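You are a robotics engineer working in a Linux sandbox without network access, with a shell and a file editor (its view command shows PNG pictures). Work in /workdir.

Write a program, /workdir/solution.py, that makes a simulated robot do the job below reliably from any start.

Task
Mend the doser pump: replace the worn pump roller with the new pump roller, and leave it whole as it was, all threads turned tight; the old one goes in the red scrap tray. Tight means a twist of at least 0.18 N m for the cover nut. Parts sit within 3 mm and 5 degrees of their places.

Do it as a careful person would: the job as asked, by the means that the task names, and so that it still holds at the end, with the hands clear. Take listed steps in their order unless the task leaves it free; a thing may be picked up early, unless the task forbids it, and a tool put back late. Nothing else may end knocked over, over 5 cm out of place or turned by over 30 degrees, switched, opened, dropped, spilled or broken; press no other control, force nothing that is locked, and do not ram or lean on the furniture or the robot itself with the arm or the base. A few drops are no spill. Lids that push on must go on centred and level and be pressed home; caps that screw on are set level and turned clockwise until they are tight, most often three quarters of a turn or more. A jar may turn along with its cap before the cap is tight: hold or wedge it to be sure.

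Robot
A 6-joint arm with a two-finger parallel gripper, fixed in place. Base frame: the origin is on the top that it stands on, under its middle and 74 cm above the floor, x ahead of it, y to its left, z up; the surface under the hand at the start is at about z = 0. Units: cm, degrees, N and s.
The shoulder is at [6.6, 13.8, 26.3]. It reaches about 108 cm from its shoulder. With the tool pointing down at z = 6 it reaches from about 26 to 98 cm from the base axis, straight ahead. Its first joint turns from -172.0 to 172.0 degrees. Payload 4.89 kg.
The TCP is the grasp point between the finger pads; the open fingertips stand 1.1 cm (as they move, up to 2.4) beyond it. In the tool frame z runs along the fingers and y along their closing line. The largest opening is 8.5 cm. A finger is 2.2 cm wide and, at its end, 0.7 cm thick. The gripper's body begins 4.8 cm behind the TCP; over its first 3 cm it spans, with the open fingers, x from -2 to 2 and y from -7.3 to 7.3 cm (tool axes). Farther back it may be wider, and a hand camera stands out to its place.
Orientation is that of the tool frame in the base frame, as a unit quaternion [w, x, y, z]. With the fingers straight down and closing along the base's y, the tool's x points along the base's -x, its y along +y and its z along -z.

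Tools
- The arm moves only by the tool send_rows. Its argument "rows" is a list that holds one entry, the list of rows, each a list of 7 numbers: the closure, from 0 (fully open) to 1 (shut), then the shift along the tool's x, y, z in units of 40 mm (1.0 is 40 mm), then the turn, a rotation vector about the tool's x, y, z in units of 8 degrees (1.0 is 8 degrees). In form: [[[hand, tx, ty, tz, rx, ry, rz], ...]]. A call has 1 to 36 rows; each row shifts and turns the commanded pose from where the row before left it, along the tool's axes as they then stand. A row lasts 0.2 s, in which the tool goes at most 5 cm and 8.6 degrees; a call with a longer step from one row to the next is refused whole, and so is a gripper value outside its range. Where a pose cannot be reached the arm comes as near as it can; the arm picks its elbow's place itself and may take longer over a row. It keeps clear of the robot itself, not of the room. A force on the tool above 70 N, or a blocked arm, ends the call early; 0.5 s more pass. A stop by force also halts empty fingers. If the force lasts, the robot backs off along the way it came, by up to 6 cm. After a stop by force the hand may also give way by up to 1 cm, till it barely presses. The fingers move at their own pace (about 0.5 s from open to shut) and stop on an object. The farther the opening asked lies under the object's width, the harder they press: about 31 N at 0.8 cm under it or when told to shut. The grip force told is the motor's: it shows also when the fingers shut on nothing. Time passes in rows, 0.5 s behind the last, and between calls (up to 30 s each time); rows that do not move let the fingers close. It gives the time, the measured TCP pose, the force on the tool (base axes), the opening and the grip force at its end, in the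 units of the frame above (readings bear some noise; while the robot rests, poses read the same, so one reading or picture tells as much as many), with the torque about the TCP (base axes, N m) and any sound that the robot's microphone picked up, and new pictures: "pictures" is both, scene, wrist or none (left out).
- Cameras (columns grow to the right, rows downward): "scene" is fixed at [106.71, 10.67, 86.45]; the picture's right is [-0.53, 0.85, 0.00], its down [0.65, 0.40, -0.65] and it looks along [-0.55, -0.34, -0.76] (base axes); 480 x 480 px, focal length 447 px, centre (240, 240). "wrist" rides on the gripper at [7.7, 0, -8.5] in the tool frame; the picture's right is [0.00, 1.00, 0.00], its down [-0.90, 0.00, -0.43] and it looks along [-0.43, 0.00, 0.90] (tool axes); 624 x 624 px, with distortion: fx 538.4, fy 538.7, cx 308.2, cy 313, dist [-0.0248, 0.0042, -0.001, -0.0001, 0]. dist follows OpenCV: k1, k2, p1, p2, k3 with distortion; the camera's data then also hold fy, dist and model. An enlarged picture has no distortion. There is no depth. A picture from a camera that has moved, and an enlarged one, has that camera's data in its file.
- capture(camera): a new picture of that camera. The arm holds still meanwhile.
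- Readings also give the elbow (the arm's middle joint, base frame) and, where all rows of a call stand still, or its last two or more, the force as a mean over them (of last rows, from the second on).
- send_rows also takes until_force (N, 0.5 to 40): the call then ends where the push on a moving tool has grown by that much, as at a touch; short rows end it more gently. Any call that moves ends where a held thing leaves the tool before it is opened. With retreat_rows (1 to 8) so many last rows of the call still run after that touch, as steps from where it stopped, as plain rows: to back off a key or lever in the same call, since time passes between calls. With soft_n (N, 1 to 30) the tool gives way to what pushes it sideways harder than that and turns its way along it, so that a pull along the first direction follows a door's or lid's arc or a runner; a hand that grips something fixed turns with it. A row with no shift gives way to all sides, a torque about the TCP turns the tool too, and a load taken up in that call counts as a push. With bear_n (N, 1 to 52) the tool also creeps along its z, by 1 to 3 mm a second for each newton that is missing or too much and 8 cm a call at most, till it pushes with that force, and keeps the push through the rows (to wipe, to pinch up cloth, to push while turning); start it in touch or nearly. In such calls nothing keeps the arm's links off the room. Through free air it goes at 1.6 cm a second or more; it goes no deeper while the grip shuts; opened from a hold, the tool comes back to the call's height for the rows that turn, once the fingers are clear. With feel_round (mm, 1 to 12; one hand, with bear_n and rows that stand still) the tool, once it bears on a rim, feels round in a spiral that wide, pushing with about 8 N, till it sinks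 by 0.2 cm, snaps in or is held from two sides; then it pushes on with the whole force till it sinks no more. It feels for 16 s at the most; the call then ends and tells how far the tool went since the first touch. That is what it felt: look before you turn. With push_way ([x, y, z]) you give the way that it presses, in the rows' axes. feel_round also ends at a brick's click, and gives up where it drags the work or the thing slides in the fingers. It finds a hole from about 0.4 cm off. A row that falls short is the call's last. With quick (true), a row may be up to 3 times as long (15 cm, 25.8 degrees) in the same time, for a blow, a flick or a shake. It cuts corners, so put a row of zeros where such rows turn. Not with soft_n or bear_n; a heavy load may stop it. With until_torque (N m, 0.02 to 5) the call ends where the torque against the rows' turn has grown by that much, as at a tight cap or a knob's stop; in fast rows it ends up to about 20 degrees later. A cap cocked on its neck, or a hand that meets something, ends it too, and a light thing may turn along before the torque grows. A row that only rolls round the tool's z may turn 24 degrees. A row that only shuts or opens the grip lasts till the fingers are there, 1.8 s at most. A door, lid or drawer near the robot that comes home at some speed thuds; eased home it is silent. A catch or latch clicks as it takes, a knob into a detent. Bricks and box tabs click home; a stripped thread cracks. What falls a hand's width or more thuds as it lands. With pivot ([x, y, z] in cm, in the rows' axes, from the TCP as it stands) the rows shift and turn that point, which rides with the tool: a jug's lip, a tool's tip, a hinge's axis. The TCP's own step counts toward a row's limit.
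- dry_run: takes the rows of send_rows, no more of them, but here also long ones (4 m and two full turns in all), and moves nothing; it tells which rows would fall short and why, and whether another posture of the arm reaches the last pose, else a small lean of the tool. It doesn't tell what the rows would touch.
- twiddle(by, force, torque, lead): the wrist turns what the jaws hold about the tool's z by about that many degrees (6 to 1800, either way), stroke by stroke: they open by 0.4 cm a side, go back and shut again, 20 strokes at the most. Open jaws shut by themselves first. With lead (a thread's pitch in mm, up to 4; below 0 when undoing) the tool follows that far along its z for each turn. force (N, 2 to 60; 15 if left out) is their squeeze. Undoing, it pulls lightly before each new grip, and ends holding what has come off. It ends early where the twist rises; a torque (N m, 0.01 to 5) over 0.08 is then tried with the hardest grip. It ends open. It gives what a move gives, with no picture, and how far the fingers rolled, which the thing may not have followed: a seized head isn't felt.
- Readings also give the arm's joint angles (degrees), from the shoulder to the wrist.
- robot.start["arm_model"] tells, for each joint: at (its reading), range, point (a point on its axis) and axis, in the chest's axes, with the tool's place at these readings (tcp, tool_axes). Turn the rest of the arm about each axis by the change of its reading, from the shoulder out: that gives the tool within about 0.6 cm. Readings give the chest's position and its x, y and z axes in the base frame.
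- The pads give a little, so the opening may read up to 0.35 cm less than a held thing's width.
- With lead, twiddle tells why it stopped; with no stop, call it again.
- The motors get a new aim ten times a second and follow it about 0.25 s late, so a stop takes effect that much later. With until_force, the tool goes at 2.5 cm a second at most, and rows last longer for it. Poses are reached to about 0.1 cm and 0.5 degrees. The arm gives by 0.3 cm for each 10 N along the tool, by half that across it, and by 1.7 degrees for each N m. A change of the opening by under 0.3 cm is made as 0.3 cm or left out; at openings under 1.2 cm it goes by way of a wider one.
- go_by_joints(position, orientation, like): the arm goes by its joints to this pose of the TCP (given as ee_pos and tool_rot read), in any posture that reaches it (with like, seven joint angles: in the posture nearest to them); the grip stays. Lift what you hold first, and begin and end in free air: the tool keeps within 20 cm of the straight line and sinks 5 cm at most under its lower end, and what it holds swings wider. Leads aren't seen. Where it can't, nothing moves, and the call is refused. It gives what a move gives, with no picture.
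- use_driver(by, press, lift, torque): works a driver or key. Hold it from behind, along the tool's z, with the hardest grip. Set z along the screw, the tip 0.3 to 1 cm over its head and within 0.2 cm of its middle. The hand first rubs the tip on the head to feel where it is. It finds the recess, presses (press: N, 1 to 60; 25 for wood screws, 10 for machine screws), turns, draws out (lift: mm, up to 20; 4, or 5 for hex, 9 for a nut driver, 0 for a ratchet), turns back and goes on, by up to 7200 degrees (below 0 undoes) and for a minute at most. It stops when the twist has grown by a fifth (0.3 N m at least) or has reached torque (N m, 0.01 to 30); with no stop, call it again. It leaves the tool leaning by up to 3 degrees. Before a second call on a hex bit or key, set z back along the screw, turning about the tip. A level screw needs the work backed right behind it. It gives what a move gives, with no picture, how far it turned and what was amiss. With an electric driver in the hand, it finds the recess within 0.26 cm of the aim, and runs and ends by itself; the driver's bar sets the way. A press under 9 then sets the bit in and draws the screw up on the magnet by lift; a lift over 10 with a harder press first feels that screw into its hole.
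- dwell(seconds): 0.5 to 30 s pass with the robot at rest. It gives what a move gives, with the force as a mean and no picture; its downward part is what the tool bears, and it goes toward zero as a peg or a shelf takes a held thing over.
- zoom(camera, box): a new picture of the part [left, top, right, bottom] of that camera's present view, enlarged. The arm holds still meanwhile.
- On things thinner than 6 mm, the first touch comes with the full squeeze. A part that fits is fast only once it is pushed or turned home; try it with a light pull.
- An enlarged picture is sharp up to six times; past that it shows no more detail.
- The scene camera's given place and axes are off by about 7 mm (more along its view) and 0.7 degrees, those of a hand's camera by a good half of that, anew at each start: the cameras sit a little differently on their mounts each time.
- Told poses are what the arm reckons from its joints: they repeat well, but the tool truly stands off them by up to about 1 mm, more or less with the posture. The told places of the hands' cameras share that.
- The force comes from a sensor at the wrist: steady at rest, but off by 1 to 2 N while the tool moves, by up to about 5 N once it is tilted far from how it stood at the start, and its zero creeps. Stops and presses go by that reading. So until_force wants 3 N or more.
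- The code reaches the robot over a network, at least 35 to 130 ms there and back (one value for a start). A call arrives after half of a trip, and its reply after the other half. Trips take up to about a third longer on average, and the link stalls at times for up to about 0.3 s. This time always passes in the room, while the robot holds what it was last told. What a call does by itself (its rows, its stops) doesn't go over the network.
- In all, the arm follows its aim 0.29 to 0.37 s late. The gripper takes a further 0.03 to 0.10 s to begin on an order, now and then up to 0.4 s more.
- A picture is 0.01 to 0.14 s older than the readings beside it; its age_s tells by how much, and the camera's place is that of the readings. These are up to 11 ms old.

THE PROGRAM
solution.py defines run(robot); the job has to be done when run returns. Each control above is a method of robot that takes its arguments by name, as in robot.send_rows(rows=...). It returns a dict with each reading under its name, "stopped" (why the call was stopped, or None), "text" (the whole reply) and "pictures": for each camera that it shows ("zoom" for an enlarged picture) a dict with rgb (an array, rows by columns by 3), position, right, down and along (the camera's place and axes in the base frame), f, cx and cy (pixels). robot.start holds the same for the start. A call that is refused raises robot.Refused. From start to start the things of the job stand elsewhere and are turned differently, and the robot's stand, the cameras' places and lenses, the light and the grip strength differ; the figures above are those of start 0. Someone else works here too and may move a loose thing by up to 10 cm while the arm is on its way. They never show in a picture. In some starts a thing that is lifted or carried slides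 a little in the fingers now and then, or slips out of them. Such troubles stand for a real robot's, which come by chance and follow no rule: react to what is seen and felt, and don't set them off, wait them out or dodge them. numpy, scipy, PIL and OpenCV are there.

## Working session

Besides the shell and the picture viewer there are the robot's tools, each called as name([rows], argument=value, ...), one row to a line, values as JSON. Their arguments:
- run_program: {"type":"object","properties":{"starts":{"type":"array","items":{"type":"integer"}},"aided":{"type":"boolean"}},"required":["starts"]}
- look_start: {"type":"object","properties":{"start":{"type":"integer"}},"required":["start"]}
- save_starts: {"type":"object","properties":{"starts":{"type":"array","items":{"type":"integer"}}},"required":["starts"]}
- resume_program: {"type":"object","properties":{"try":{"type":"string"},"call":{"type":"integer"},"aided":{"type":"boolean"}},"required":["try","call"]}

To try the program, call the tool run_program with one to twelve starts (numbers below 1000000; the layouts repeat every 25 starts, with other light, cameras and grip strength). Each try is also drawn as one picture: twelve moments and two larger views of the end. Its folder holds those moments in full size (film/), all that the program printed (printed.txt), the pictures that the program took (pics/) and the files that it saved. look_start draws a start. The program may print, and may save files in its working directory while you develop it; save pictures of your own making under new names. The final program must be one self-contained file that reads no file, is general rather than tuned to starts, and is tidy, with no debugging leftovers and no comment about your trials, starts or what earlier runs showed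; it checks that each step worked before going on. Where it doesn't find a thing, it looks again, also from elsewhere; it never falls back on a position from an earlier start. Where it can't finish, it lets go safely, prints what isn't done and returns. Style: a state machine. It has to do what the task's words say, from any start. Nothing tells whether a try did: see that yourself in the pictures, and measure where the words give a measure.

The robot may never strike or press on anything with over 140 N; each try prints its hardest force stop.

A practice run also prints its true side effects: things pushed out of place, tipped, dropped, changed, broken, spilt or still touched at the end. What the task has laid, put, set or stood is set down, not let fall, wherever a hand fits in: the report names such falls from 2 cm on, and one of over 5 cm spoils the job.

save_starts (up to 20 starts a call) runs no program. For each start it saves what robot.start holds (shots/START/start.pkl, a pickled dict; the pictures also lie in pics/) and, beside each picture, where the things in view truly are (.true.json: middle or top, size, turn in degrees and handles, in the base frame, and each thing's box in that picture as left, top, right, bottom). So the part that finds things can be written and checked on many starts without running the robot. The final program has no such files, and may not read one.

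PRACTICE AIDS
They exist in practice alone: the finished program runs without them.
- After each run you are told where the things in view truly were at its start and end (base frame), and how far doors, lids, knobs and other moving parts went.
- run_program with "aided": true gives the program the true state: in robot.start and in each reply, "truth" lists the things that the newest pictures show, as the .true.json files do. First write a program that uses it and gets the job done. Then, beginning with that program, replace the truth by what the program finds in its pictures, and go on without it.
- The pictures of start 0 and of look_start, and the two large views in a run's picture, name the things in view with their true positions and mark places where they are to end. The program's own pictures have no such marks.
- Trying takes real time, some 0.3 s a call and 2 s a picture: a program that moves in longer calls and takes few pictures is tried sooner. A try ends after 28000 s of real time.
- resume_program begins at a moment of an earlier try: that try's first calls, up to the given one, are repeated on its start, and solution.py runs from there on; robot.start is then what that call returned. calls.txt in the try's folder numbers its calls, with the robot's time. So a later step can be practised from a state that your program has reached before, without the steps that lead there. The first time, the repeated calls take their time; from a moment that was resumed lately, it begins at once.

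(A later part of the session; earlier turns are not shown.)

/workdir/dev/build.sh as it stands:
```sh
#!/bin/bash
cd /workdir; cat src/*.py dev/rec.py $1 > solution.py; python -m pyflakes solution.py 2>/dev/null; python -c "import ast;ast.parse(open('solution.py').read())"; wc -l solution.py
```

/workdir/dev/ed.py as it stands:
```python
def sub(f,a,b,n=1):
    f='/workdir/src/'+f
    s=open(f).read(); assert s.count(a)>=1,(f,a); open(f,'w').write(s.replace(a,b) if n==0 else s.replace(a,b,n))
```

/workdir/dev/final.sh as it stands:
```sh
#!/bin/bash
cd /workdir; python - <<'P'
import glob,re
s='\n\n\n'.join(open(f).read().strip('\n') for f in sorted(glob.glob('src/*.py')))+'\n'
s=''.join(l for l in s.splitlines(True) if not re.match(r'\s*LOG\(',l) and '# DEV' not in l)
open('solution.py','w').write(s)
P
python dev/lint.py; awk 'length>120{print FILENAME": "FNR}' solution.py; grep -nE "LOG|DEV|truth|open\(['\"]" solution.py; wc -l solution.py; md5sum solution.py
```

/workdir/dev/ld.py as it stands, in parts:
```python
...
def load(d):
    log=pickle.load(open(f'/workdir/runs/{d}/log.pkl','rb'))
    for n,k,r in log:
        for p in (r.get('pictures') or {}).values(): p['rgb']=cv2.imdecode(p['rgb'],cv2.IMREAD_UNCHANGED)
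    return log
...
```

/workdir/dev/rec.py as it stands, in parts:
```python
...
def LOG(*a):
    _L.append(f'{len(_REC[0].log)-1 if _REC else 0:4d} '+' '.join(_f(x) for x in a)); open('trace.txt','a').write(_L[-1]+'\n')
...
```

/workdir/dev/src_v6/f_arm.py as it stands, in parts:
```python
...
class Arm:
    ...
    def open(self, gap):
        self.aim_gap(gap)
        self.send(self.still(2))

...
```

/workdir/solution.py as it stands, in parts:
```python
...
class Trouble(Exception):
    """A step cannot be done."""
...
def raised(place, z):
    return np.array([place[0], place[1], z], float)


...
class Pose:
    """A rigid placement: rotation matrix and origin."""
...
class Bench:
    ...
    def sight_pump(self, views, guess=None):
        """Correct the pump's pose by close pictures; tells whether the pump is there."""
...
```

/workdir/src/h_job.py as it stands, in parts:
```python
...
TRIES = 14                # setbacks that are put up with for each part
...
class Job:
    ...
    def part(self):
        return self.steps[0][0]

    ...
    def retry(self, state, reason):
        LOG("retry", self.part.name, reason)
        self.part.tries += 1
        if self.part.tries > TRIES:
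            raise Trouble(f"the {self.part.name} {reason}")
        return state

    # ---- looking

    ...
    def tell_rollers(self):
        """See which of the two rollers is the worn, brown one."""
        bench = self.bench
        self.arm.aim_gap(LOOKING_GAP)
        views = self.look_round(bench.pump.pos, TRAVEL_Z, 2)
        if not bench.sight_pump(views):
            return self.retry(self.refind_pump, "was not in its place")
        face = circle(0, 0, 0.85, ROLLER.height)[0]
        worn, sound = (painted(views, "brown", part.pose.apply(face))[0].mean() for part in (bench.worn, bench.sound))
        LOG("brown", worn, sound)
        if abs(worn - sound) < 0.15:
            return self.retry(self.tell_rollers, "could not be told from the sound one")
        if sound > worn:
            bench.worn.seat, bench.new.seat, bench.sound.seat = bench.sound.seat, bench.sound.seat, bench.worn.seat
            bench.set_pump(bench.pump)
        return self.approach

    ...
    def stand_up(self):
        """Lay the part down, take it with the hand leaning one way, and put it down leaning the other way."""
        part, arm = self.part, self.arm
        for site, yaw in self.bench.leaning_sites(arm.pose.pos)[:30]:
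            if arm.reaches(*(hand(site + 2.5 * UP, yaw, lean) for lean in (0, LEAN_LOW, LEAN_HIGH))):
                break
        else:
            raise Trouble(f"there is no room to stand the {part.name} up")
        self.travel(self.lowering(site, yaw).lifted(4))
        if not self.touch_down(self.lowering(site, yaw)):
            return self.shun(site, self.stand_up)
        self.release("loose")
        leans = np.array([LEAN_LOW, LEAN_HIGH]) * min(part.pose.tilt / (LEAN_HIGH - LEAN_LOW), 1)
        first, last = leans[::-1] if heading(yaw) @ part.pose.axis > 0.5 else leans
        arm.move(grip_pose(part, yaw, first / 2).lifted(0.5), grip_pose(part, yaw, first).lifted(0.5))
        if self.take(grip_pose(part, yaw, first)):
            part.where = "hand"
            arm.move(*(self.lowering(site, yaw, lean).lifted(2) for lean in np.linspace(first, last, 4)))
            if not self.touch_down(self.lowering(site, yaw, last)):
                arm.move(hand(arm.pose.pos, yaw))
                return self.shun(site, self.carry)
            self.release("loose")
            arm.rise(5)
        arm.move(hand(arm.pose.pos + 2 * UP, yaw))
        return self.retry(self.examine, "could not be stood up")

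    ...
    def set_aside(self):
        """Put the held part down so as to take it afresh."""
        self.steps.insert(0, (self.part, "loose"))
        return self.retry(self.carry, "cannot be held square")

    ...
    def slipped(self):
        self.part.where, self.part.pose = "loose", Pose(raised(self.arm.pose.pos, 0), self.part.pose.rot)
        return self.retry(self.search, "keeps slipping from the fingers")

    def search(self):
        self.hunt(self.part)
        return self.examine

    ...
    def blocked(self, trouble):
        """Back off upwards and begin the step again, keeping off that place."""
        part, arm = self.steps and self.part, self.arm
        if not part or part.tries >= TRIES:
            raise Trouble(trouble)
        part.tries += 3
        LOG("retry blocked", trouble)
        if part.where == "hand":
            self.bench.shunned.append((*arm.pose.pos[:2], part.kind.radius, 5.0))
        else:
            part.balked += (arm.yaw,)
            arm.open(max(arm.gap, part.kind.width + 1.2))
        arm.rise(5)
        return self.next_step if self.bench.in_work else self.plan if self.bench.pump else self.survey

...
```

```bash
cd /workdir && cp -r src dev/src_v7 && cp solution.py dev/solution_run026_027.py && python - <<'P'
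import sys
sys.path.insert(0,'dev')
from ed import sub
sub('h_job.py','''        self.part.where, self.part.pose = "loose", Pose(raised(self.arm.pose.pos, 0), self.part.pose.rot)
        return self.retry(self.search, "keeps slipping from the fingers")
''','''        last_held = self.arm.pose @ self.held
        self.part.where, self.part.pose = "loose", Pose(raised(last_held.pos, 0), last_held.rot)
        return self.retry(self.search, "slipped from the fingers")
''')
sub('h_job.py','''            raise Trouble(f"the {self.part.name} {reason}")
        return state
''','''            raise Trouble(f"the {self.part.name} {reason}")
        print(f"The {self.part.name} {reason}; trying again.")
        return state
''')
sub('h_job.py','''            if not bench.sight_pump(views):
                return self.retry(self.refind_pump, "was not in its place")''','''XX''') if False else None
P
grep -n "was not in its place" src/h_job.py; cat dev/rec.py; bash dev/final.sh
python - <<'P'
import cv2,numpy as np
a=cv2.imread('/workdir/runs/027_start22/pics/279_wrist.png')[200:440,230:420]; b=cv2.imread('/workdir/runs/027_start22/pics/347_wrist.png')[190:430,230:420]
c=cv2.imread('/workdir/runs/027_start22/pics/258_wrist.png')[130:250,230:400]
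c=cv2.resize(cv2.rotate(c,cv2.ROTATE_90_CLOCKWISE),(190,240))
im=np.hstack([a,b,c]); im=np.clip(im*1.5,0,255).astype(np.uint8)
cv2.imwrite('/workdir/m.png',cv2.resize(im,None,fx=2.5,fy=2.5,interpolation=cv2.INTER_CUBIC))
P
```

```text
302:            return self.retry(self.refind_pump, "was not in its place")
377:                return self.retry(self.refind_pump, "was not in its place")


# ---- development wrapper (not part of the final program) ----
import pickle as _pk, time as _time
_L=[]; _REC=[]
def _f(x):
    if isinstance(x,(float,np.floating)): return f'{x:.2f}'
    if isinstance(x,(list,tuple,np.ndarray)): return '['+' '.join(_f(v) for v in x)+']'
    return str(x)
def LOG(*a):
    _L.append(f'{len(_REC[0].log)-1 if _REC else 0:4d} '+' '.join(_f(x) for x in a)); open('trace.txt','a').write(_L[-1]+'\n')
class _Rec:
    def __init__(s, robot):
        s._r=robot; s.start=robot.start; s.Refused=robot.Refused; s.log=[('start',{},s._slim(robot.start))]
    def _slim(s,r):
        r=dict(r); r['real']=_time.time()
        if r.get('pictures'):
            r['pictures']={k:{**v,'rgb':cv2.imencode('.png',np.ascontiguousarray(v['rgb']))[1]} for k,v in r['pictures'].items()}
        return r
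    def __getattr__(s,n):
        f=getattr(s._r,n)
        def g(**k):
            if len(s.log)>1000 or _time.time()-s.log[0][2]['real']>4500: raise RuntimeError('practice limit')
            r=f(**k); s.log.append((n,k,s._slim(r))); return r
        return g
_run=run
def run(robot):
    rec=_Rec(robot); _REC.append(rec); t=_time.time()
    try: _run(rec)
    finally:
        _pk.dump(rec.log,open('log.pkl','wb')); print('real',round(_time.time()-t),'retries',sum('retry' in l for l in _L))
undefined in move {'stride'}
attributes set, never read: set()
1679 solution.py
7a5143aebcc9da5658b45fd52d1cd295  solution.py
```

View /workdir/m.png

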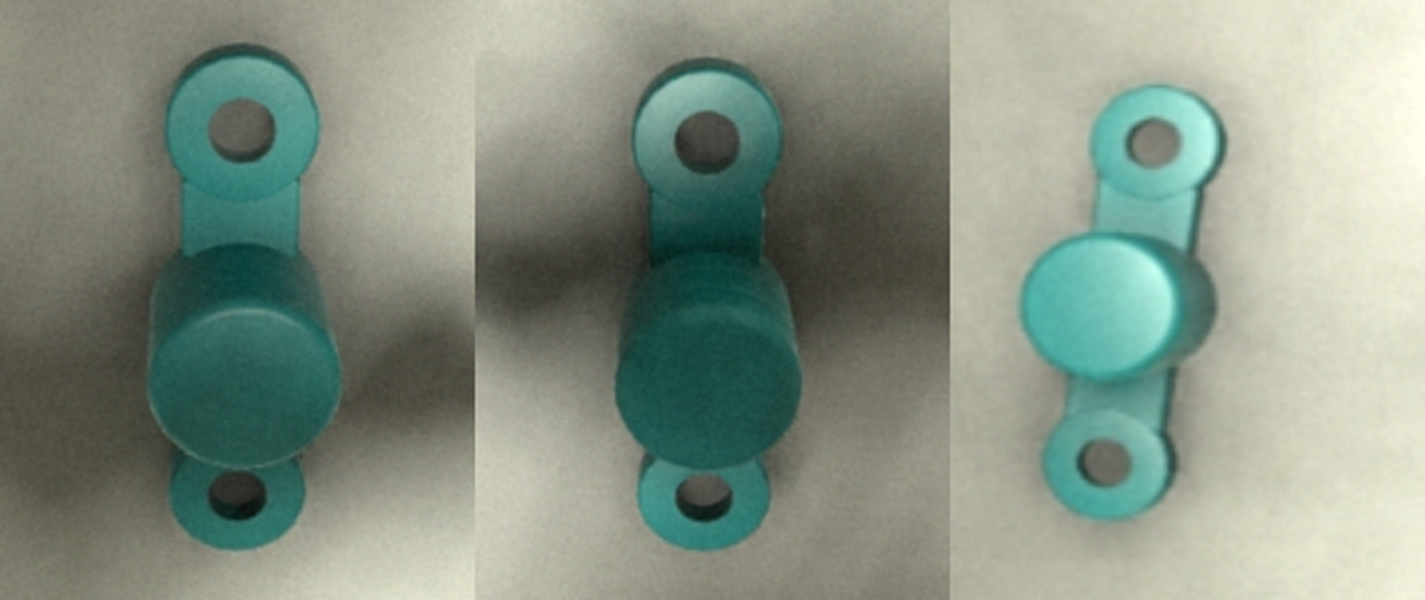

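```bash
cd /workdir && bash dev/build.sh
```

```text
1735 solution.py
```

run_program(starts=[212,213,214,215,216,217,218,219,220,221,222,223], aided=false)

```text
start 212: the program ran to its end; ended at 923 s after 419 calls; force stops 0; side effects: none; picture: runs/028_start212/film.png
truly, at the start (base frame, cm): doser pump middle [41.9, -16.4, 4.8], turned -68.0 degrees; pump roller middle [32.1, -3.2, 1.2], turned -136.0 degrees; pump roller middle [45.2, -15.1, 7.4], turned -68.0 degrees; rotor bridge middle [42.9, -16.1, 9.7], turned -68.0 degrees; pump cover middle [42.9, -16.1, 9.4], turned -68.0 degrees; cover nut middle [40.3, -9.8, 9.6], turned -68.0 degrees; cover nut middle [45.4, -22.4, 9.6], turned -68.0 degrees; worn pump roller middle [40.5, -17.0, 7.4], turned -68.0 degrees; doser scrap tray top [63.5, -28.8, 0.4], turned -19.0 degrees; red scrap tray middle [63.5, -28.8, 1.5], turned -19.0 degrees; amber cup middle [71.8, -5.3, 4.6], turned 131.0 degrees
truly, at the end (base frame, cm): doser pump middle [41.8, -16.4, 4.8], turned -68.0 degrees; pump roller middle [40.4, -17.0, 7.4], turned 179.0 degrees; pump roller middle [45.1, -15.1, 7.4], turned -68.0 degrees; rotor bridge middle [42.7, -16.1, 9.7], turned -68.0 degrees; pump cover middle [42.8, -16.0, 9.4], turned -68.0 degrees; cover nut middle [40.2, -9.7, 9.6], turned -167.0 degrees; cover nut middle [45.3, -22.3, 9.6], turned 4.0 degrees; worn pump roller middle [63.5, -28.9, 1.6], turned 165.0 degrees; doser scrap tray top [63.5, -28.8, 0.4], turned -19.0 degrees; red scrap tray middle [63.5, -28.8, 1.5], turned -19.0 degrees; amber cup middle [71.8, -5.3, 4.6], turned 131.0 degrees
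The new roller cannot be held square; trying again.
The pump is mended.
real 1579 retries 1

start 213: the program ran to its end; ended at 948 s after 428 calls; force stops 0; side effects: none; picture: runs/028_start213/film.png
truly, at the start (base frame, cm): doser pump middle [58.7, -22.4, 4.8], turned -153.0 degrees; pump roller middle [69.2, -38.7, 1.2], turned 42.0 degrees; pump roller middle [60.3, -25.6, 7.4], turned -153.0 degrees; rotor bridge middle [59.2, -23.3, 9.7], turned -153.0 degrees; pump cover middle [59.2, -23.3, 9.4], turned -153.0 degrees; cover nut middle [65.3, -20.3, 9.6], turned -153.0 degrees; cover nut middle [53.1, -26.4, 9.6], turned -153.0 degrees; worn pump roller middle [58.1, -21.1, 7.4], turned -153.0 degrees; doser scrap tray top [31.7, -22.9, 0.4], turned -154.0 degrees; red scrap tray middle [31.7, -22.9, 1.5], turned -154.0 degrees; amber cup middle [35.5, -47.0, 4.6], turned -4.0 degrees
truly, at the end (base frame, cm): doser pump middle [58.8, -22.5, 4.8], turned -154.0 degrees; pump roller middle [58.1, -21.1, 7.4], turned 96.0 degrees; pump roller middle [60.3, -25.6, 7.4], turned -154.0 degrees; rotor bridge middle [59.2, -23.4, 9.7], turned -154.0 degrees; pump cover middle [59.2, -23.4, 9.4], turned -154.0 degrees; cover nut middle [65.3, -20.4, 9.6], turned 89.0 degrees; cover nut middle [53.1, -26.4, 9.6], turned 54.0 degrees; worn pump roller middle [31.9, -22.8, 1.6], turned -90.0 degrees; doser scrap tray top [31.7, -22.9, 0.4], turned -154.0 degrees; doser pump leaflet middle [72.6, -52.5, 13.3], turned -179.0 degrees; red scrap tray middle [31.7, -22.9, 1.5], turned -154.0 degrees; amber cup middle [35.5, -47.0, 4.6], turned -4.0 degrees; yellow parts board middle [89.0, -21.9, 1.1], turned -165.0 degrees
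The cover nut 1 was not where it had been seen; trying again.
The cover nut 1 could not be stood up; trying again.
The pump is mended.
real 1660 retries 2

start 214: the program ran to its end; ended at 880 s after 399 calls; force stops 0; side effects: none; picture: runs/028_start214/film.png
truly, at the start (base frame, cm): doser pump middle [47.9, -11.0, 4.8], turned -30.0 degrees; pump roller middle [34.6, 19.1, 2.0], turned 2.0 degrees; pump roller middle [49.6, -8.0, 7.4], turned -30.0 degrees; rotor bridge middle [48.4, -10.2, 9.7], turned -30.0 degrees; pump cover middle [48.4, -10.2, 9.4], turned -30.0 degrees; cover nut middle [42.5, -6.7, 9.6], turned -30.0 degrees; cover nut middle [54.2, -13.6, 9.6], turned -30.0 degrees; worn pump roller middle [47.1, -12.3, 7.4], turned -30.0 degrees; doser scrap tray top [61.8, -28.0, 0.4], turned -24.0 degrees; red scrap tray middle [61.8, -28.0, 1.5], turned -24.0 degrees
truly, at the end (base frame, cm): doser pump middle [47.7, -11.0, 4.8], turned -30.0 degrees; pump roller middle [47.0, -12.3, 7.4], turned -45.0 degrees; pump roller middle [49.5, -8.0, 7.4], turned -30.0 degrees; rotor bridge middle [48.2, -10.2, 9.7], turned -30.0 degrees; pump cover middle [48.2, -10.2, 9.4], turned -31.0 degrees; cover nut middle [42.4, -6.8, 9.6], turned -39.0 degrees; cover nut middle [54.1, -13.6, 9.6], turned 121.0 degrees; worn pump roller middle [61.6, -28.1, 1.6], turned 166.0 degrees; doser scrap tray top [61.8, -28.0, 0.4], turned -24.0 degrees; amber cup middle [71.8, -5.3, 4.6], turned 131.0 degrees; red scrap tray middle [61.8, -28.0, 1.5], turned -24.0 degrees; doser pump leaflet middle [50.1, 27.1, 13.3], turned -44.0 degrees
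The pump is mended.
real 1560 retries 0

start 215: the program ran to its end; ended at 886 s after 404 calls; force stops 0; side effects: none; picture: runs/028_start215/film.png
truly, at the start (base frame, cm): doser pump middle [54.9, -16.3, 4.8], turned -175.0 degrees; pump roller middle [91.1, -30.1, 2.0], turned -128.0 degrees; pump roller middle [55.3, -19.8, 7.4], turned -175.0 degrees; rotor bridge middle [55.0, -17.3, 9.7], turned -175.0 degrees; pump cover middle [55.0, -17.3, 9.4], turned -175.0 degrees; cover nut middle [61.8, -16.7, 9.6], turned -175.0 degrees; cover nut middle [48.3, -17.9, 9.6], turned -175.0 degrees; worn pump roller middle [54.8, -14.8, 7.4], turned -175.0 degrees; doser scrap tray top [28.9, -24.9, 0.4], turned 168.0 degrees; amber cup middle [35.5, -47.0, 4.6], turned -4.0 degrees; red scrap tray middle [28.9, -24.9, 1.5], turned 168.0 degrees; doser pump leaflet middle [71.9, -53.2, 13.3], turned 177.0 degrees
truly, at the end (base frame, cm): doser pump middle [54.9, -16.2, 4.8], turned -176.0 degrees; pump roller middle [54.8, -14.7, 7.4], turned 162.0 degrees; pump roller middle [55.2, -19.7, 7.4], turned -176.0 degrees; rotor bridge middle [54.9, -17.2, 9.7], turned -176.0 degrees; pump cover middle [55.0, -17.2, 9.4], turned -176.0 degrees; cover nut middle [61.7, -16.7, 9.6], turned 82.0 degrees; cover nut middle [48.2, -17.8, 9.6], turned -72.0 degrees; worn pump roller middle [29.0, -25.1, 1.6], turned -45.0 degrees; doser scrap tray top [28.9, -24.9, 0.4], turned 168.0 degrees; red scrap tray middle [28.9, -24.9, 1.5], turned 168.0 degrees
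The pump is mended.
real 1639 retries 0

start 216: the program ran to its end; ended at 854 s after 397 calls; force stops 0; side effects: none; picture: runs/028_start216/film.png
truly, at the start (base frame, cm): doser pump middle [33.7, -12.1, 4.8], turned -66.0 degrees; pump roller middle [42.1, 5.0, 1.2], turned 174.0 degrees; pump roller middle [36.9, -10.7, 7.4], turned -66.0 degrees; rotor bridge middle [34.6, -11.7, 9.7], turned -66.0 degrees; pump cover middle [34.6, -11.7, 9.4], turned -66.0 degrees; cover nut middle [31.9, -5.5, 9.6], turned -66.0 degrees; cover nut middle [37.4, -17.9, 9.6], turned -66.0 degrees; worn pump roller middle [32.4, -12.7, 7.4], turned -66.0 degrees; doser scrap tray top [58.8, -24.4, 0.4], turned -28.0 degrees; doser pump leaflet middle [45.6, 29.5, 13.3], turned -38.0 degrees; yellow parts board middle [23.1, 16.0, 1.1], turned -44.0 degrees
truly, at the end (base frame, cm): doser pump middle [33.6, -12.1, 4.8], turned -65.0 degrees; pump roller middle [32.3, -12.7, 7.4], turned 108.0 degrees; pump roller middle [36.7, -10.6, 7.4], turned -65.0 degrees; rotor bridge middle [34.5, -11.8, 9.7], turned -65.0 degrees; pump cover middle [34.5, -11.7, 9.4], turned -65.0 degrees; cover nut middle [31.6, -5.6, 9.6], turned -107.0 degrees; cover nut middle [37.4, -17.9, 9.6], turned 30.0 degrees; worn pump roller middle [58.9, -24.4, 1.6], turned 104.0 degrees; doser scrap tray top [58.8, -24.4, 0.4], turned -28.0 degrees; red scrap tray middle [58.8, -24.4, 1.5], turned -28.0 degrees
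The pump is mended.
real 1513 retries 0

start 217: the program ran to its end; ended at 825 s after 395 calls; force stops 0; side effects: none; picture: runs/028_start217/film.png
truly, at the start (base frame, cm): doser pump middle [58.0, -23.2, 4.8], turned 174.0 degrees; pump roller middle [73.8, -19.4, 2.0], turned 180.0 degrees; pump roller middle [57.7, -26.7, 7.4], turned 174.0 degrees; rotor bridge middle [57.9, -24.2, 9.7], turned 174.0 degrees; pump cover middle [57.9, -24.2, 9.4], turned 174.0 degrees; cover nut middle [64.7, -24.9, 9.6], turned 174.0 degrees; cover nut middle [51.1, -23.5, 9.6], turned 174.0 degrees; worn pump roller middle [58.2, -21.7, 7.4], turned 174.0 degrees; doser scrap tray top [30.0, -28.9, 0.4], turned 155.0 degrees; amber cup middle [35.5, -47.0, 4.6], turned -4.0 degrees; red scrap tray middle [30.0, -28.9, 1.5], turned 155.0 degrees; glass cloth middle [-0.1, -34.0, 2.4], its own corners [[8.4, -28.8, 1.3], [4.0, -41.6, 0.1], [-2.1, -34.6, 5.8], [-8.5, -20.9, 0.2]], 25% lying open
truly, at the end (base frame, cm): doser pump middle [58.0, -23.1, 4.8], turned 174.0 degrees; pump roller middle [58.1, -21.6, 7.4], turned 106.0 degrees; pump roller middle [57.6, -26.6, 7.4], turned 174.0 degrees; rotor bridge middle [57.9, -24.1, 9.7], turned 174.0 degrees; pump cover middle [57.9, -24.1, 9.4], turned 174.0 degrees; cover nut middle [64.6, -24.8, 9.6], turned 123.0 degrees; cover nut middle [51.1, -23.4, 9.6], turned -177.0 degrees; worn pump roller middle [30.0, -29.2, 1.6], turned -66.0 degrees; doser scrap tray top [30.0, -28.9, 0.4], turned 155.0 degrees; doser pump leaflet middle [70.7, -49.8, 13.3], turned 169.0 degrees; yellow parts board middle [83.0, -19.4, 1.1], turned 160.0 degrees; amber cup middle [35.5, -47.0, 4.6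], turned -4.0 degrees; red scrap tray middle [30.0, -28.9, 1.5], turned 155.0 degrees
The pump is mended.
real 1399 retries 0

start 218: the program ran to its end; ended at 886 s after 419 calls; force stops 0; side effects: none; picture: runs/028_start218/film.png
truly, at the start (base frame, cm): doser pump middle [49.0, -8.9, 4.8], turned -90.0 degrees; pump roller middle [52.5, -8.9, 7.4], turned -90.0 degrees; rotor bridge middle [50.0, -8.9, 9.7], turned -90.0 degrees; pump cover middle [50.0, -8.9, 9.4], turned -90.0 degrees; cover nut middle [50.0, -2.1, 9.6], turned -90.0 degrees; cover nut middle [50.0, -15.7, 9.6], turned -90.0 degrees; worn pump roller middle [47.5, -8.9, 7.4], turned -90.0 degrees; doser scrap tray top [64.1, -34.5, 0.4], turned -31.0 degrees; red scrap tray middle [64.1, -34.5, 1.5], turned -31.0 degrees
truly, at the end (base frame, cm): doser pump middle [48.9, -8.8, 4.8], turned -89.0 degrees; pump roller middle [47.4, -8.8, 7.4], turned 112.0 degrees; pump roller middle [52.4, -8.8, 7.4], turned -89.0 degrees; rotor bridge middle [49.9, -8.8, 9.7], turned -90.0 degrees; pump cover middle [49.9, -8.8, 9.4], turned -90.0 degrees; cover nut middle [49.9, -2.0, 9.6], turned -153.0 degrees; cover nut middle [50.0, -15.6, 9.6], turned 26.0 degrees; worn pump roller middle [63.9, -34.6, 1.6], turned 165.0 degrees; doser scrap tray top [64.1, -34.5, 0.4], turned -31.0 degrees; doser pump leaflet middle [55.7, 19.8, 13.3], turned -43.0 degrees; amber cup middle [75.3, -8.8, 4.6], turned 131.0 degrees; red scrap tray middle [64.1, -34.5, 1.5], turned -31.0 degrees
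The new roller cannot be held square; trying again.
The pump is mended.
real 1619 retries 1

start 219: the program ran to its end; ended at 847 s after 397 calls; force stops 0; side effects: none; picture: runs/028_start219/film.png
truly, at the start (base frame, cm): doser pump middle [59.4, -27.5, 4.8], turned -134.0 degrees; pump roller middle [77.5, -26.0, 2.0], turned 46.0 degrees; pump roller middle [61.9, -29.9, 7.4], turned -134.0 degrees; rotor bridge middle [60.1, -28.2, 9.7], turned -134.0 degrees; pump cover middle [60.1, -28.2, 9.4], turned -134.0 degrees; cover nut middle [64.9, -23.3, 9.6], turned -134.0 degrees; cover nut middle [55.4, -33.1, 9.6], turned -134.0 degrees; worn pump roller middle [58.3, -26.4, 7.4], turned -134.0 degrees; doser scrap tray top [29.8, -23.7, 0.4], turned -83.0 degrees; glass cloth middle [-0.1, -34.0, 2.4], its own corners [[8.4, -28.8, 1.3], [4.0, -41.6, 0.1], [-2.1, -34.6, 5.8], [-8.5, -20.9, 0.2]], 25% lying open; amber cup middle [35.5, -47.0, 4.6], turned -4.0 degrees; red scrap tray middle [29.8, -23.7, 1.5], turned -83.0 degrees
truly, at the end (base frame, cm): doser pump middle [59.3, -27.4, 4.8], turned -134.0 degrees; pump roller middle [58.2, -26.3, 7.4], turned 115.0 degrees; pump roller middle [61.9, -29.8, 7.4], turned -134.0 degrees; rotor bridge middle [60.1, -28.1, 9.7], turned -134.0 degrees; pump cover middle [60.1, -28.1, 9.4], turned -134.0 degrees; cover nut middle [64.8, -23.2, 9.6], turned -168.0 degrees; cover nut middle [55.3, -33.0, 9.6], turned 74.0 degrees; worn pump roller middle [29.8, -23.5, 1.6], turned -45.0 degrees; doser scrap tray top [29.8, -23.7, 0.4], turned -83.0 degrees; doser pump leaflet middle [75.4, -50.7, 13.3], turned -179.0 degrees; amber cup middle [35.5, -47.0, 4.6], turned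 -4.0 degrees; yellow parts board middle [87.6, -24.9, 1.1], turned 166.0 degrees
The pump is mended.
real 1486 retries 0

start 220: the program ran to its end; ended at 895 s after 426 calls; force stops 0; side effects: none; picture: runs/028_start220/film.png
truly, at the start (base frame, cm): doser pump middle [43.3, -2.9, 4.8], turned 10.0 degrees; pump roller middle [28.3, -10.0, 1.2], turned 39.0 degrees; rotor bridge middle [43.2, -1.9, 9.7], turned 10.0 degrees; pump cover middle [43.2, -1.9, 9.4], turned 10.0 degrees; cover nut middle [36.5, -3.1, 9.6], turned 10.0 degrees; cover nut middle [49.9, -0.8, 9.6], turned 10.0 degrees; worn pump roller middle [43.6, -4.4, 7.4], turned 10.0 degrees; doser scrap tray top [59.2, -27.9, 0.4], turned -45.0 degrees; red scrap tray middle [59.2, -27.9, 1.5], turned -45.0 degrees; amber cup middle [71.8, -5.3, 4.6], turned 131.0 degrees
truly, at the end (base frame, cm): doser pump middle [43.1, -2.7, 4.8], turned 9.0 degrees; pump roller middle [43.3, -4.1, 7.4], turned 94.0 degrees; pump roller middle [42.6, 0.8, 7.4], turned 9.0 degrees; rotor bridge middle [43.0, -1.7, 9.7], turned 9.0 degrees; pump cover middle [42.9, -1.7, 9.4], turned 9.0 degrees; cover nut middle [36.2, -2.8, 9.6], turned -76.0 degrees; cover nut middle [49.7, -0.6, 9.6], turned 112.0 degrees; worn pump roller middle [59.2, -27.9, 1.6], turned 105.0 degrees; doser scrap tray top [59.2, -27.9, 0.4], turned -45.0 degrees; doser pump leaflet middle [47.9, 28.2, 13.3], turned -44.0 degrees; amber cup middle [71.8, -5.3, 4.6], turned 131.0 degrees; yellow parts board middle [20.1, 16.7, 1.1], turned -60.0 degrees
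The new roller cannot be held square; trying again.
The cover was not where it had been seen; trying again.
The pump is mended.
real 1489 retries 2

start 221: the program ran to its end; ended at 844 s after 393 calls; force stops 0; side effects: none; picture: runs/028_start221/film.png
truly, at the start (base frame, cm): doser pump middle [54.3, -21.8, 4.8], turned 152.0 degrees; pump roller middle [89.8, -34.0, 2.0], turned 157.0 degrees; pump roller middle [52.7, -24.9, 7.4], turned 152.0 degrees; rotor bridge middle [53.8, -22.7, 9.7], turned 152.0 degrees; pump cover middle [53.8, -22.7, 9.4], turned 152.0 degrees; cover nut middle [59.9, -25.9, 9.6], turned 152.0 degrees; cover nut middle [47.8, -19.6, 9.6], turned 152.0 degrees; worn pump roller middle [55.0, -20.5, 7.4], turned 152.0 degrees; doser scrap tray top [28.9, -26.8, 0.4], turned 77.0 degrees
truly, at the end (base frame, cm): doser pump middle [54.1, -21.7, 4.8], turned 152.0 degrees; pump roller middle [54.9, -20.4, 7.4], turned 98.0 degrees; pump roller middle [52.5, -24.8, 7.4], turned 152.0 degrees; rotor bridge middle [53.7, -22.6, 9.7], turned 152.0 degrees; pump cover middle [53.7, -22.6, 9.4], turned 152.0 degrees; cover nut middle [59.6, -25.8, 9.6], turned 78.0 degrees; cover nut middle [47.6, -19.4, 9.6], turned 178.0 degrees; worn pump roller middle [28.9, -26.8, 1.6], turned -45.0 degrees; doser scrap tray top [28.9, -26.8, 0.4], turned 77.0 degrees; red scrap tray middle [28.9, -26.8, 1.5], turned 77.0 degrees; amber cup middle [35.5, -47.0, 4.6], turned -4.0 degrees; doser pump leaflet middle [73.8, -53.4, 13.3], turned -178.0 degrees
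The pump is mended.
real 1552 retries 0

start 222: the program ran to its end; ended at 870 s after 396 calls; force stops 0; side effects: none; picture: runs/028_start222/film.png
truly, at the start (base frame, cm): doser pump middle [59.2, -17.2, 4.8], turned -164.0 degrees; pump roller middle [77.3, -34.4, 2.0], turned -94.0 degrees; pump roller middle [60.2, -20.6, 7.4], turned -164.0 degrees; rotor bridge middle [59.5, -18.2, 9.7], turned -164.0 degrees; pump cover middle [59.5, -18.2, 9.4], turned -164.0 degrees; cover nut middle [66.0, -16.3, 9.6], turned -164.0 degrees; cover nut middle [53.0, -20.1, 9.6], turned -164.0 degrees; worn pump roller middle [58.8, -15.8, 7.4], turned -164.0 degrees; doser scrap tray top [30.2, -22.8, 0.4], turned 160.0 degrees; red scrap tray middle [30.2, -22.8, 1.5], turned 160.0 degrees
truly, at the end (base frame, cm): doser pump middle [59.2, -17.1, 4.8], turned -163.0 degrees; pump roller middle [58.7, -15.7, 7.4], turned 28.0 degrees; pump roller middle [60.2, -20.5, 7.4], turned -163.0 degrees; rotor bridge middle [59.4, -18.1, 9.7], turned -163.0 degrees; pump cover middle [59.4, -18.1, 9.4], turned -163.0 degrees; cover nut middle [66.0, -16.1, 9.6], turned 65.0 degrees; cover nut middle [52.9, -20.0, 9.6], turned 56.0 degrees; worn pump roller middle [30.2, -23.0, 1.6], turned -30.0 degrees; doser scrap tray top [30.2, -22.8, 0.4], turned 160.0 degrees; yellow parts board middle [86.8, -25.5, 1.1], turned 174.0 degrees; red scrap tray middle [30.2, -22.8, 1.5], turned 160.0 degrees
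The pump is mended.
real 1558 retries 0

start 223: the program ran to its end; ended at 833 s after 394 calls; force stops 0; side effects: none; picture: runs/028_start223/film.png
truly, at the start (base frame, cm): doser pump middle [55.9, -14.2, 4.8], turned -154.0 degrees; pump roller middle [87.7, -34.0, 2.0], turned -80.0 degrees; pump roller middle [57.4, -17.3, 7.4], turned -154.0 degrees; rotor bridge middle [56.3, -15.1, 9.7], turned -154.0 degrees; pump cover middle [56.3, -15.1, 9.4], turned -154.0 degrees; cover nut middle [62.4, -12.0, 9.6], turned -154.0 degrees; cover nut middle [50.2, -18.1, 9.6], turned -154.0 degrees; worn pump roller middle [55.2, -12.8, 7.4], turned -154.0 degrees; doser scrap tray top [30.6, -22.6, 0.4], turned 153.0 degrees; amber cup middle [35.5, -47.0, 4.6], turned -4.0 degrees; red scrap tray middle [30.6, -22.6, 1.5], turned 153.0 degrees; doser pump leaflet middle [76.3, -53.7, 13.3], turned -175.0 degrees
truly, at the end (base frame, cm): doser pump middle [55.8, -14.4, 4.8], turned -153.0 degrees; pump roller middle [55.1, -13.0, 7.4], turned -113.0 degrees; pump roller middle [57.3, -17.4, 7.4], turned -153.0 degrees; rotor bridge middle [56.2, -15.3, 9.7], turned -153.0 degrees; pump cover middle [56.3, -15.2, 9.4], turned -153.0 degrees; cover nut middle [62.3, -12.2, 9.6], turned 98.0 degrees; cover nut middle [50.2, -18.3, 9.6], turned -84.0 degrees; worn pump roller middle [30.6, -23.0, 1.6], turned -30.0 degrees; doser scrap tray top [30.6, -22.6, 0.4], turned 153.0 degrees; red scrap tray middle [30.6, -22.6, 1.5], turned 153.0 degrees
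The pump is mended.
real 1480 retries 0
```

```bash
cd /workdir && python - <<'P'
import pickle,glob,numpy as np,re,collections
for d in sorted(glob.glob('runs/028_start*')):
    log=pickle.load(open(d+'/log.pkl','rb'))
    F=max(np.linalg.norm(r['contact_force']) for n,k,r in log if 'contact_force' in r)
    snd=collections.Counter(str(r['sound'])[:60] for n,k,r in log if r.get('sound'))
    tw=[(re.search(r'[^\n]*rose[^\n]*',r['text']) or [r['text'][-100:]])[0][-150:] for n,k,r in log if n=='twiddle']
    print(d[-3:],f'maxF {F:.0f}',dict(snd),len(tw), [re.findall(r'[\d.]+ N m',t) for t in tw])
print(tw[0]); print([r['text'] for n,k,r in log if n=='twiddle'][0])
P
grep -n -A12 "retry" runs/028_start213/trace.txt | cut -c1-150 | head -50
```

```text
212 maxF 9 {} 2 [[], []]
213 maxF 5 {} 2 [[], []]
214 maxF 12 {} 2 [[], []]
215 maxF 10 {} 2 [[], []]
216 maxF 10 {} 2 [[], []]
217 maxF 12 {} 2 [[], []]
218 maxF 11 {} 2 [[], []]
219 maxF 12 {} 2 [[], []]
220 maxF 10 {} 2 [[], []]
221 maxF 6 {} 2 [[], []]
222 maxF 11 {} 2 [[], []]
223 maxF 6 {} 2 [[], []]
stopped: the twist at the wrist rose to the torque asked for
time: 667.8
ee_pos: [50.16, -18.36, 12.66]
tool_rot: [0.0, 0.522, 0.853, 0.0]
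contact_force: [0.5, 1.0, 0.1]
mean force: [0.3, 0.94, 0.21]
moment: [-0.16, 0.08, 0.02]
finger_gap: 3.83
finger_force: 0.1
joint angles: [-38.8, 15.3, 0.0, 125.7, 140.9, 90.0, 24.1]
elbow: [15.19, -6.5, 67.31]
chest position: [-0.01, 0.0, 26.3]
chest axes: [[1.0, 0.0, 0.0], [0.0, 1.0, 0.0], [0.0, 0.0, 1.0]]
fingers rolled: 9.0
strokes: 2
stopped: the twist at the wrist rose to the torque asked for
154: 267 retry cover nut 1 was not where it had been seen
155- 267 -- examine
156- 271 examine 0.03 [0.15 -0.02 -0.00] 0.00
157- 271 spotted cover nut 1 0.72 [[71.07 -11.82 0.71] 78.23] [0.72 0.28 0.20 0.17]
158- 271 -- approach
159- 274 approach 0.85 [-0.01 0.00 -0.03] 77.40
160- 274 -- ?
161- 277 took 2.56 [-0.00 0.00 0.04] [0.20 -0.20 1.30]
162- 277 -- lift
163- 278 -- carry
164- 278 -- stand_up
165- 278 sites [[3.64 [69.33 -3.43 0.00] 345] [4.90 [68.33 -4.43 0.00] 345]]
166- 283 touch down False True [0.02 0.04 -0.05] [0.40 0.00 0.60]
--
169: 294 retry cover nut 1 could not be stood up
170- 294 -- examine
171- 298 examine 0.86 [0.17 -0.15 -0.01] 0.00
172- 298 -- approach
173- 301 approach 0.81 [-0.00 0.02 -0.03] 0.00
174- 301 -- ?
175- 304 took 2.56 [0.07 -0.01 -0.01] [0.00 -0.10 0.90]
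176- 304 -- lift
177- 305 -- carry
178- 305 -- seat
179- 310 held [0.62 0.53 0.62 0.47 0.60] [0.09 -0.05 0.13] [-0.10 1.22 0.00]
180- 310 pump [0.02 0.02] -0.13 0.56
181- 312 seat -0.11 [-0.08 0.04 0.49] [0.50 -0.60 1.00]
```

```bash
cd /workdir && python - <<'P'
import sys
sys.path.insert(0,'dev')
from ed import sub
sub('h_job.py','''        LOG("retry", self.part.name, reason)
        self.part.tries += 1
        if self.part.tries > TRIES:
            raise Trouble(f"the {self.part.name} {reason}")
        print(f"The {self.part.name} {reason}; trying again.")
        return state
''','''        """Tell of a setback with the part and go on from a state, unless it has had too many."""
        LOG("retry", self.part.name, reason)
        print(f"Setback: the {self.part.name} {reason}.")
        self.part.tries += 1
        if self.part.tries > TRIES:
            raise Trouble(f"there were too many setbacks with the {self.part.name}")
        return state
''')
sub('h_job.py','"could not be stood up"','"had to be stood up"')
sub('h_job.py','"cannot be held square"','"is not square in the fingers and has to be taken afresh"')
sub('h_job.py','''        LOG("retry blocked", trouble)
''','''        LOG("retry blocked", trouble)
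        print(f"Setback: {trouble}.")
''')
P
bash dev/final.sh; bash dev/build.sh
```

```text
undefined in move {'stride'}
attributes set, never read: set()
1681 solution.py
ea5a2d638c47544e2c5360c8fee07d7c  solution.py
1737 solution.py
```

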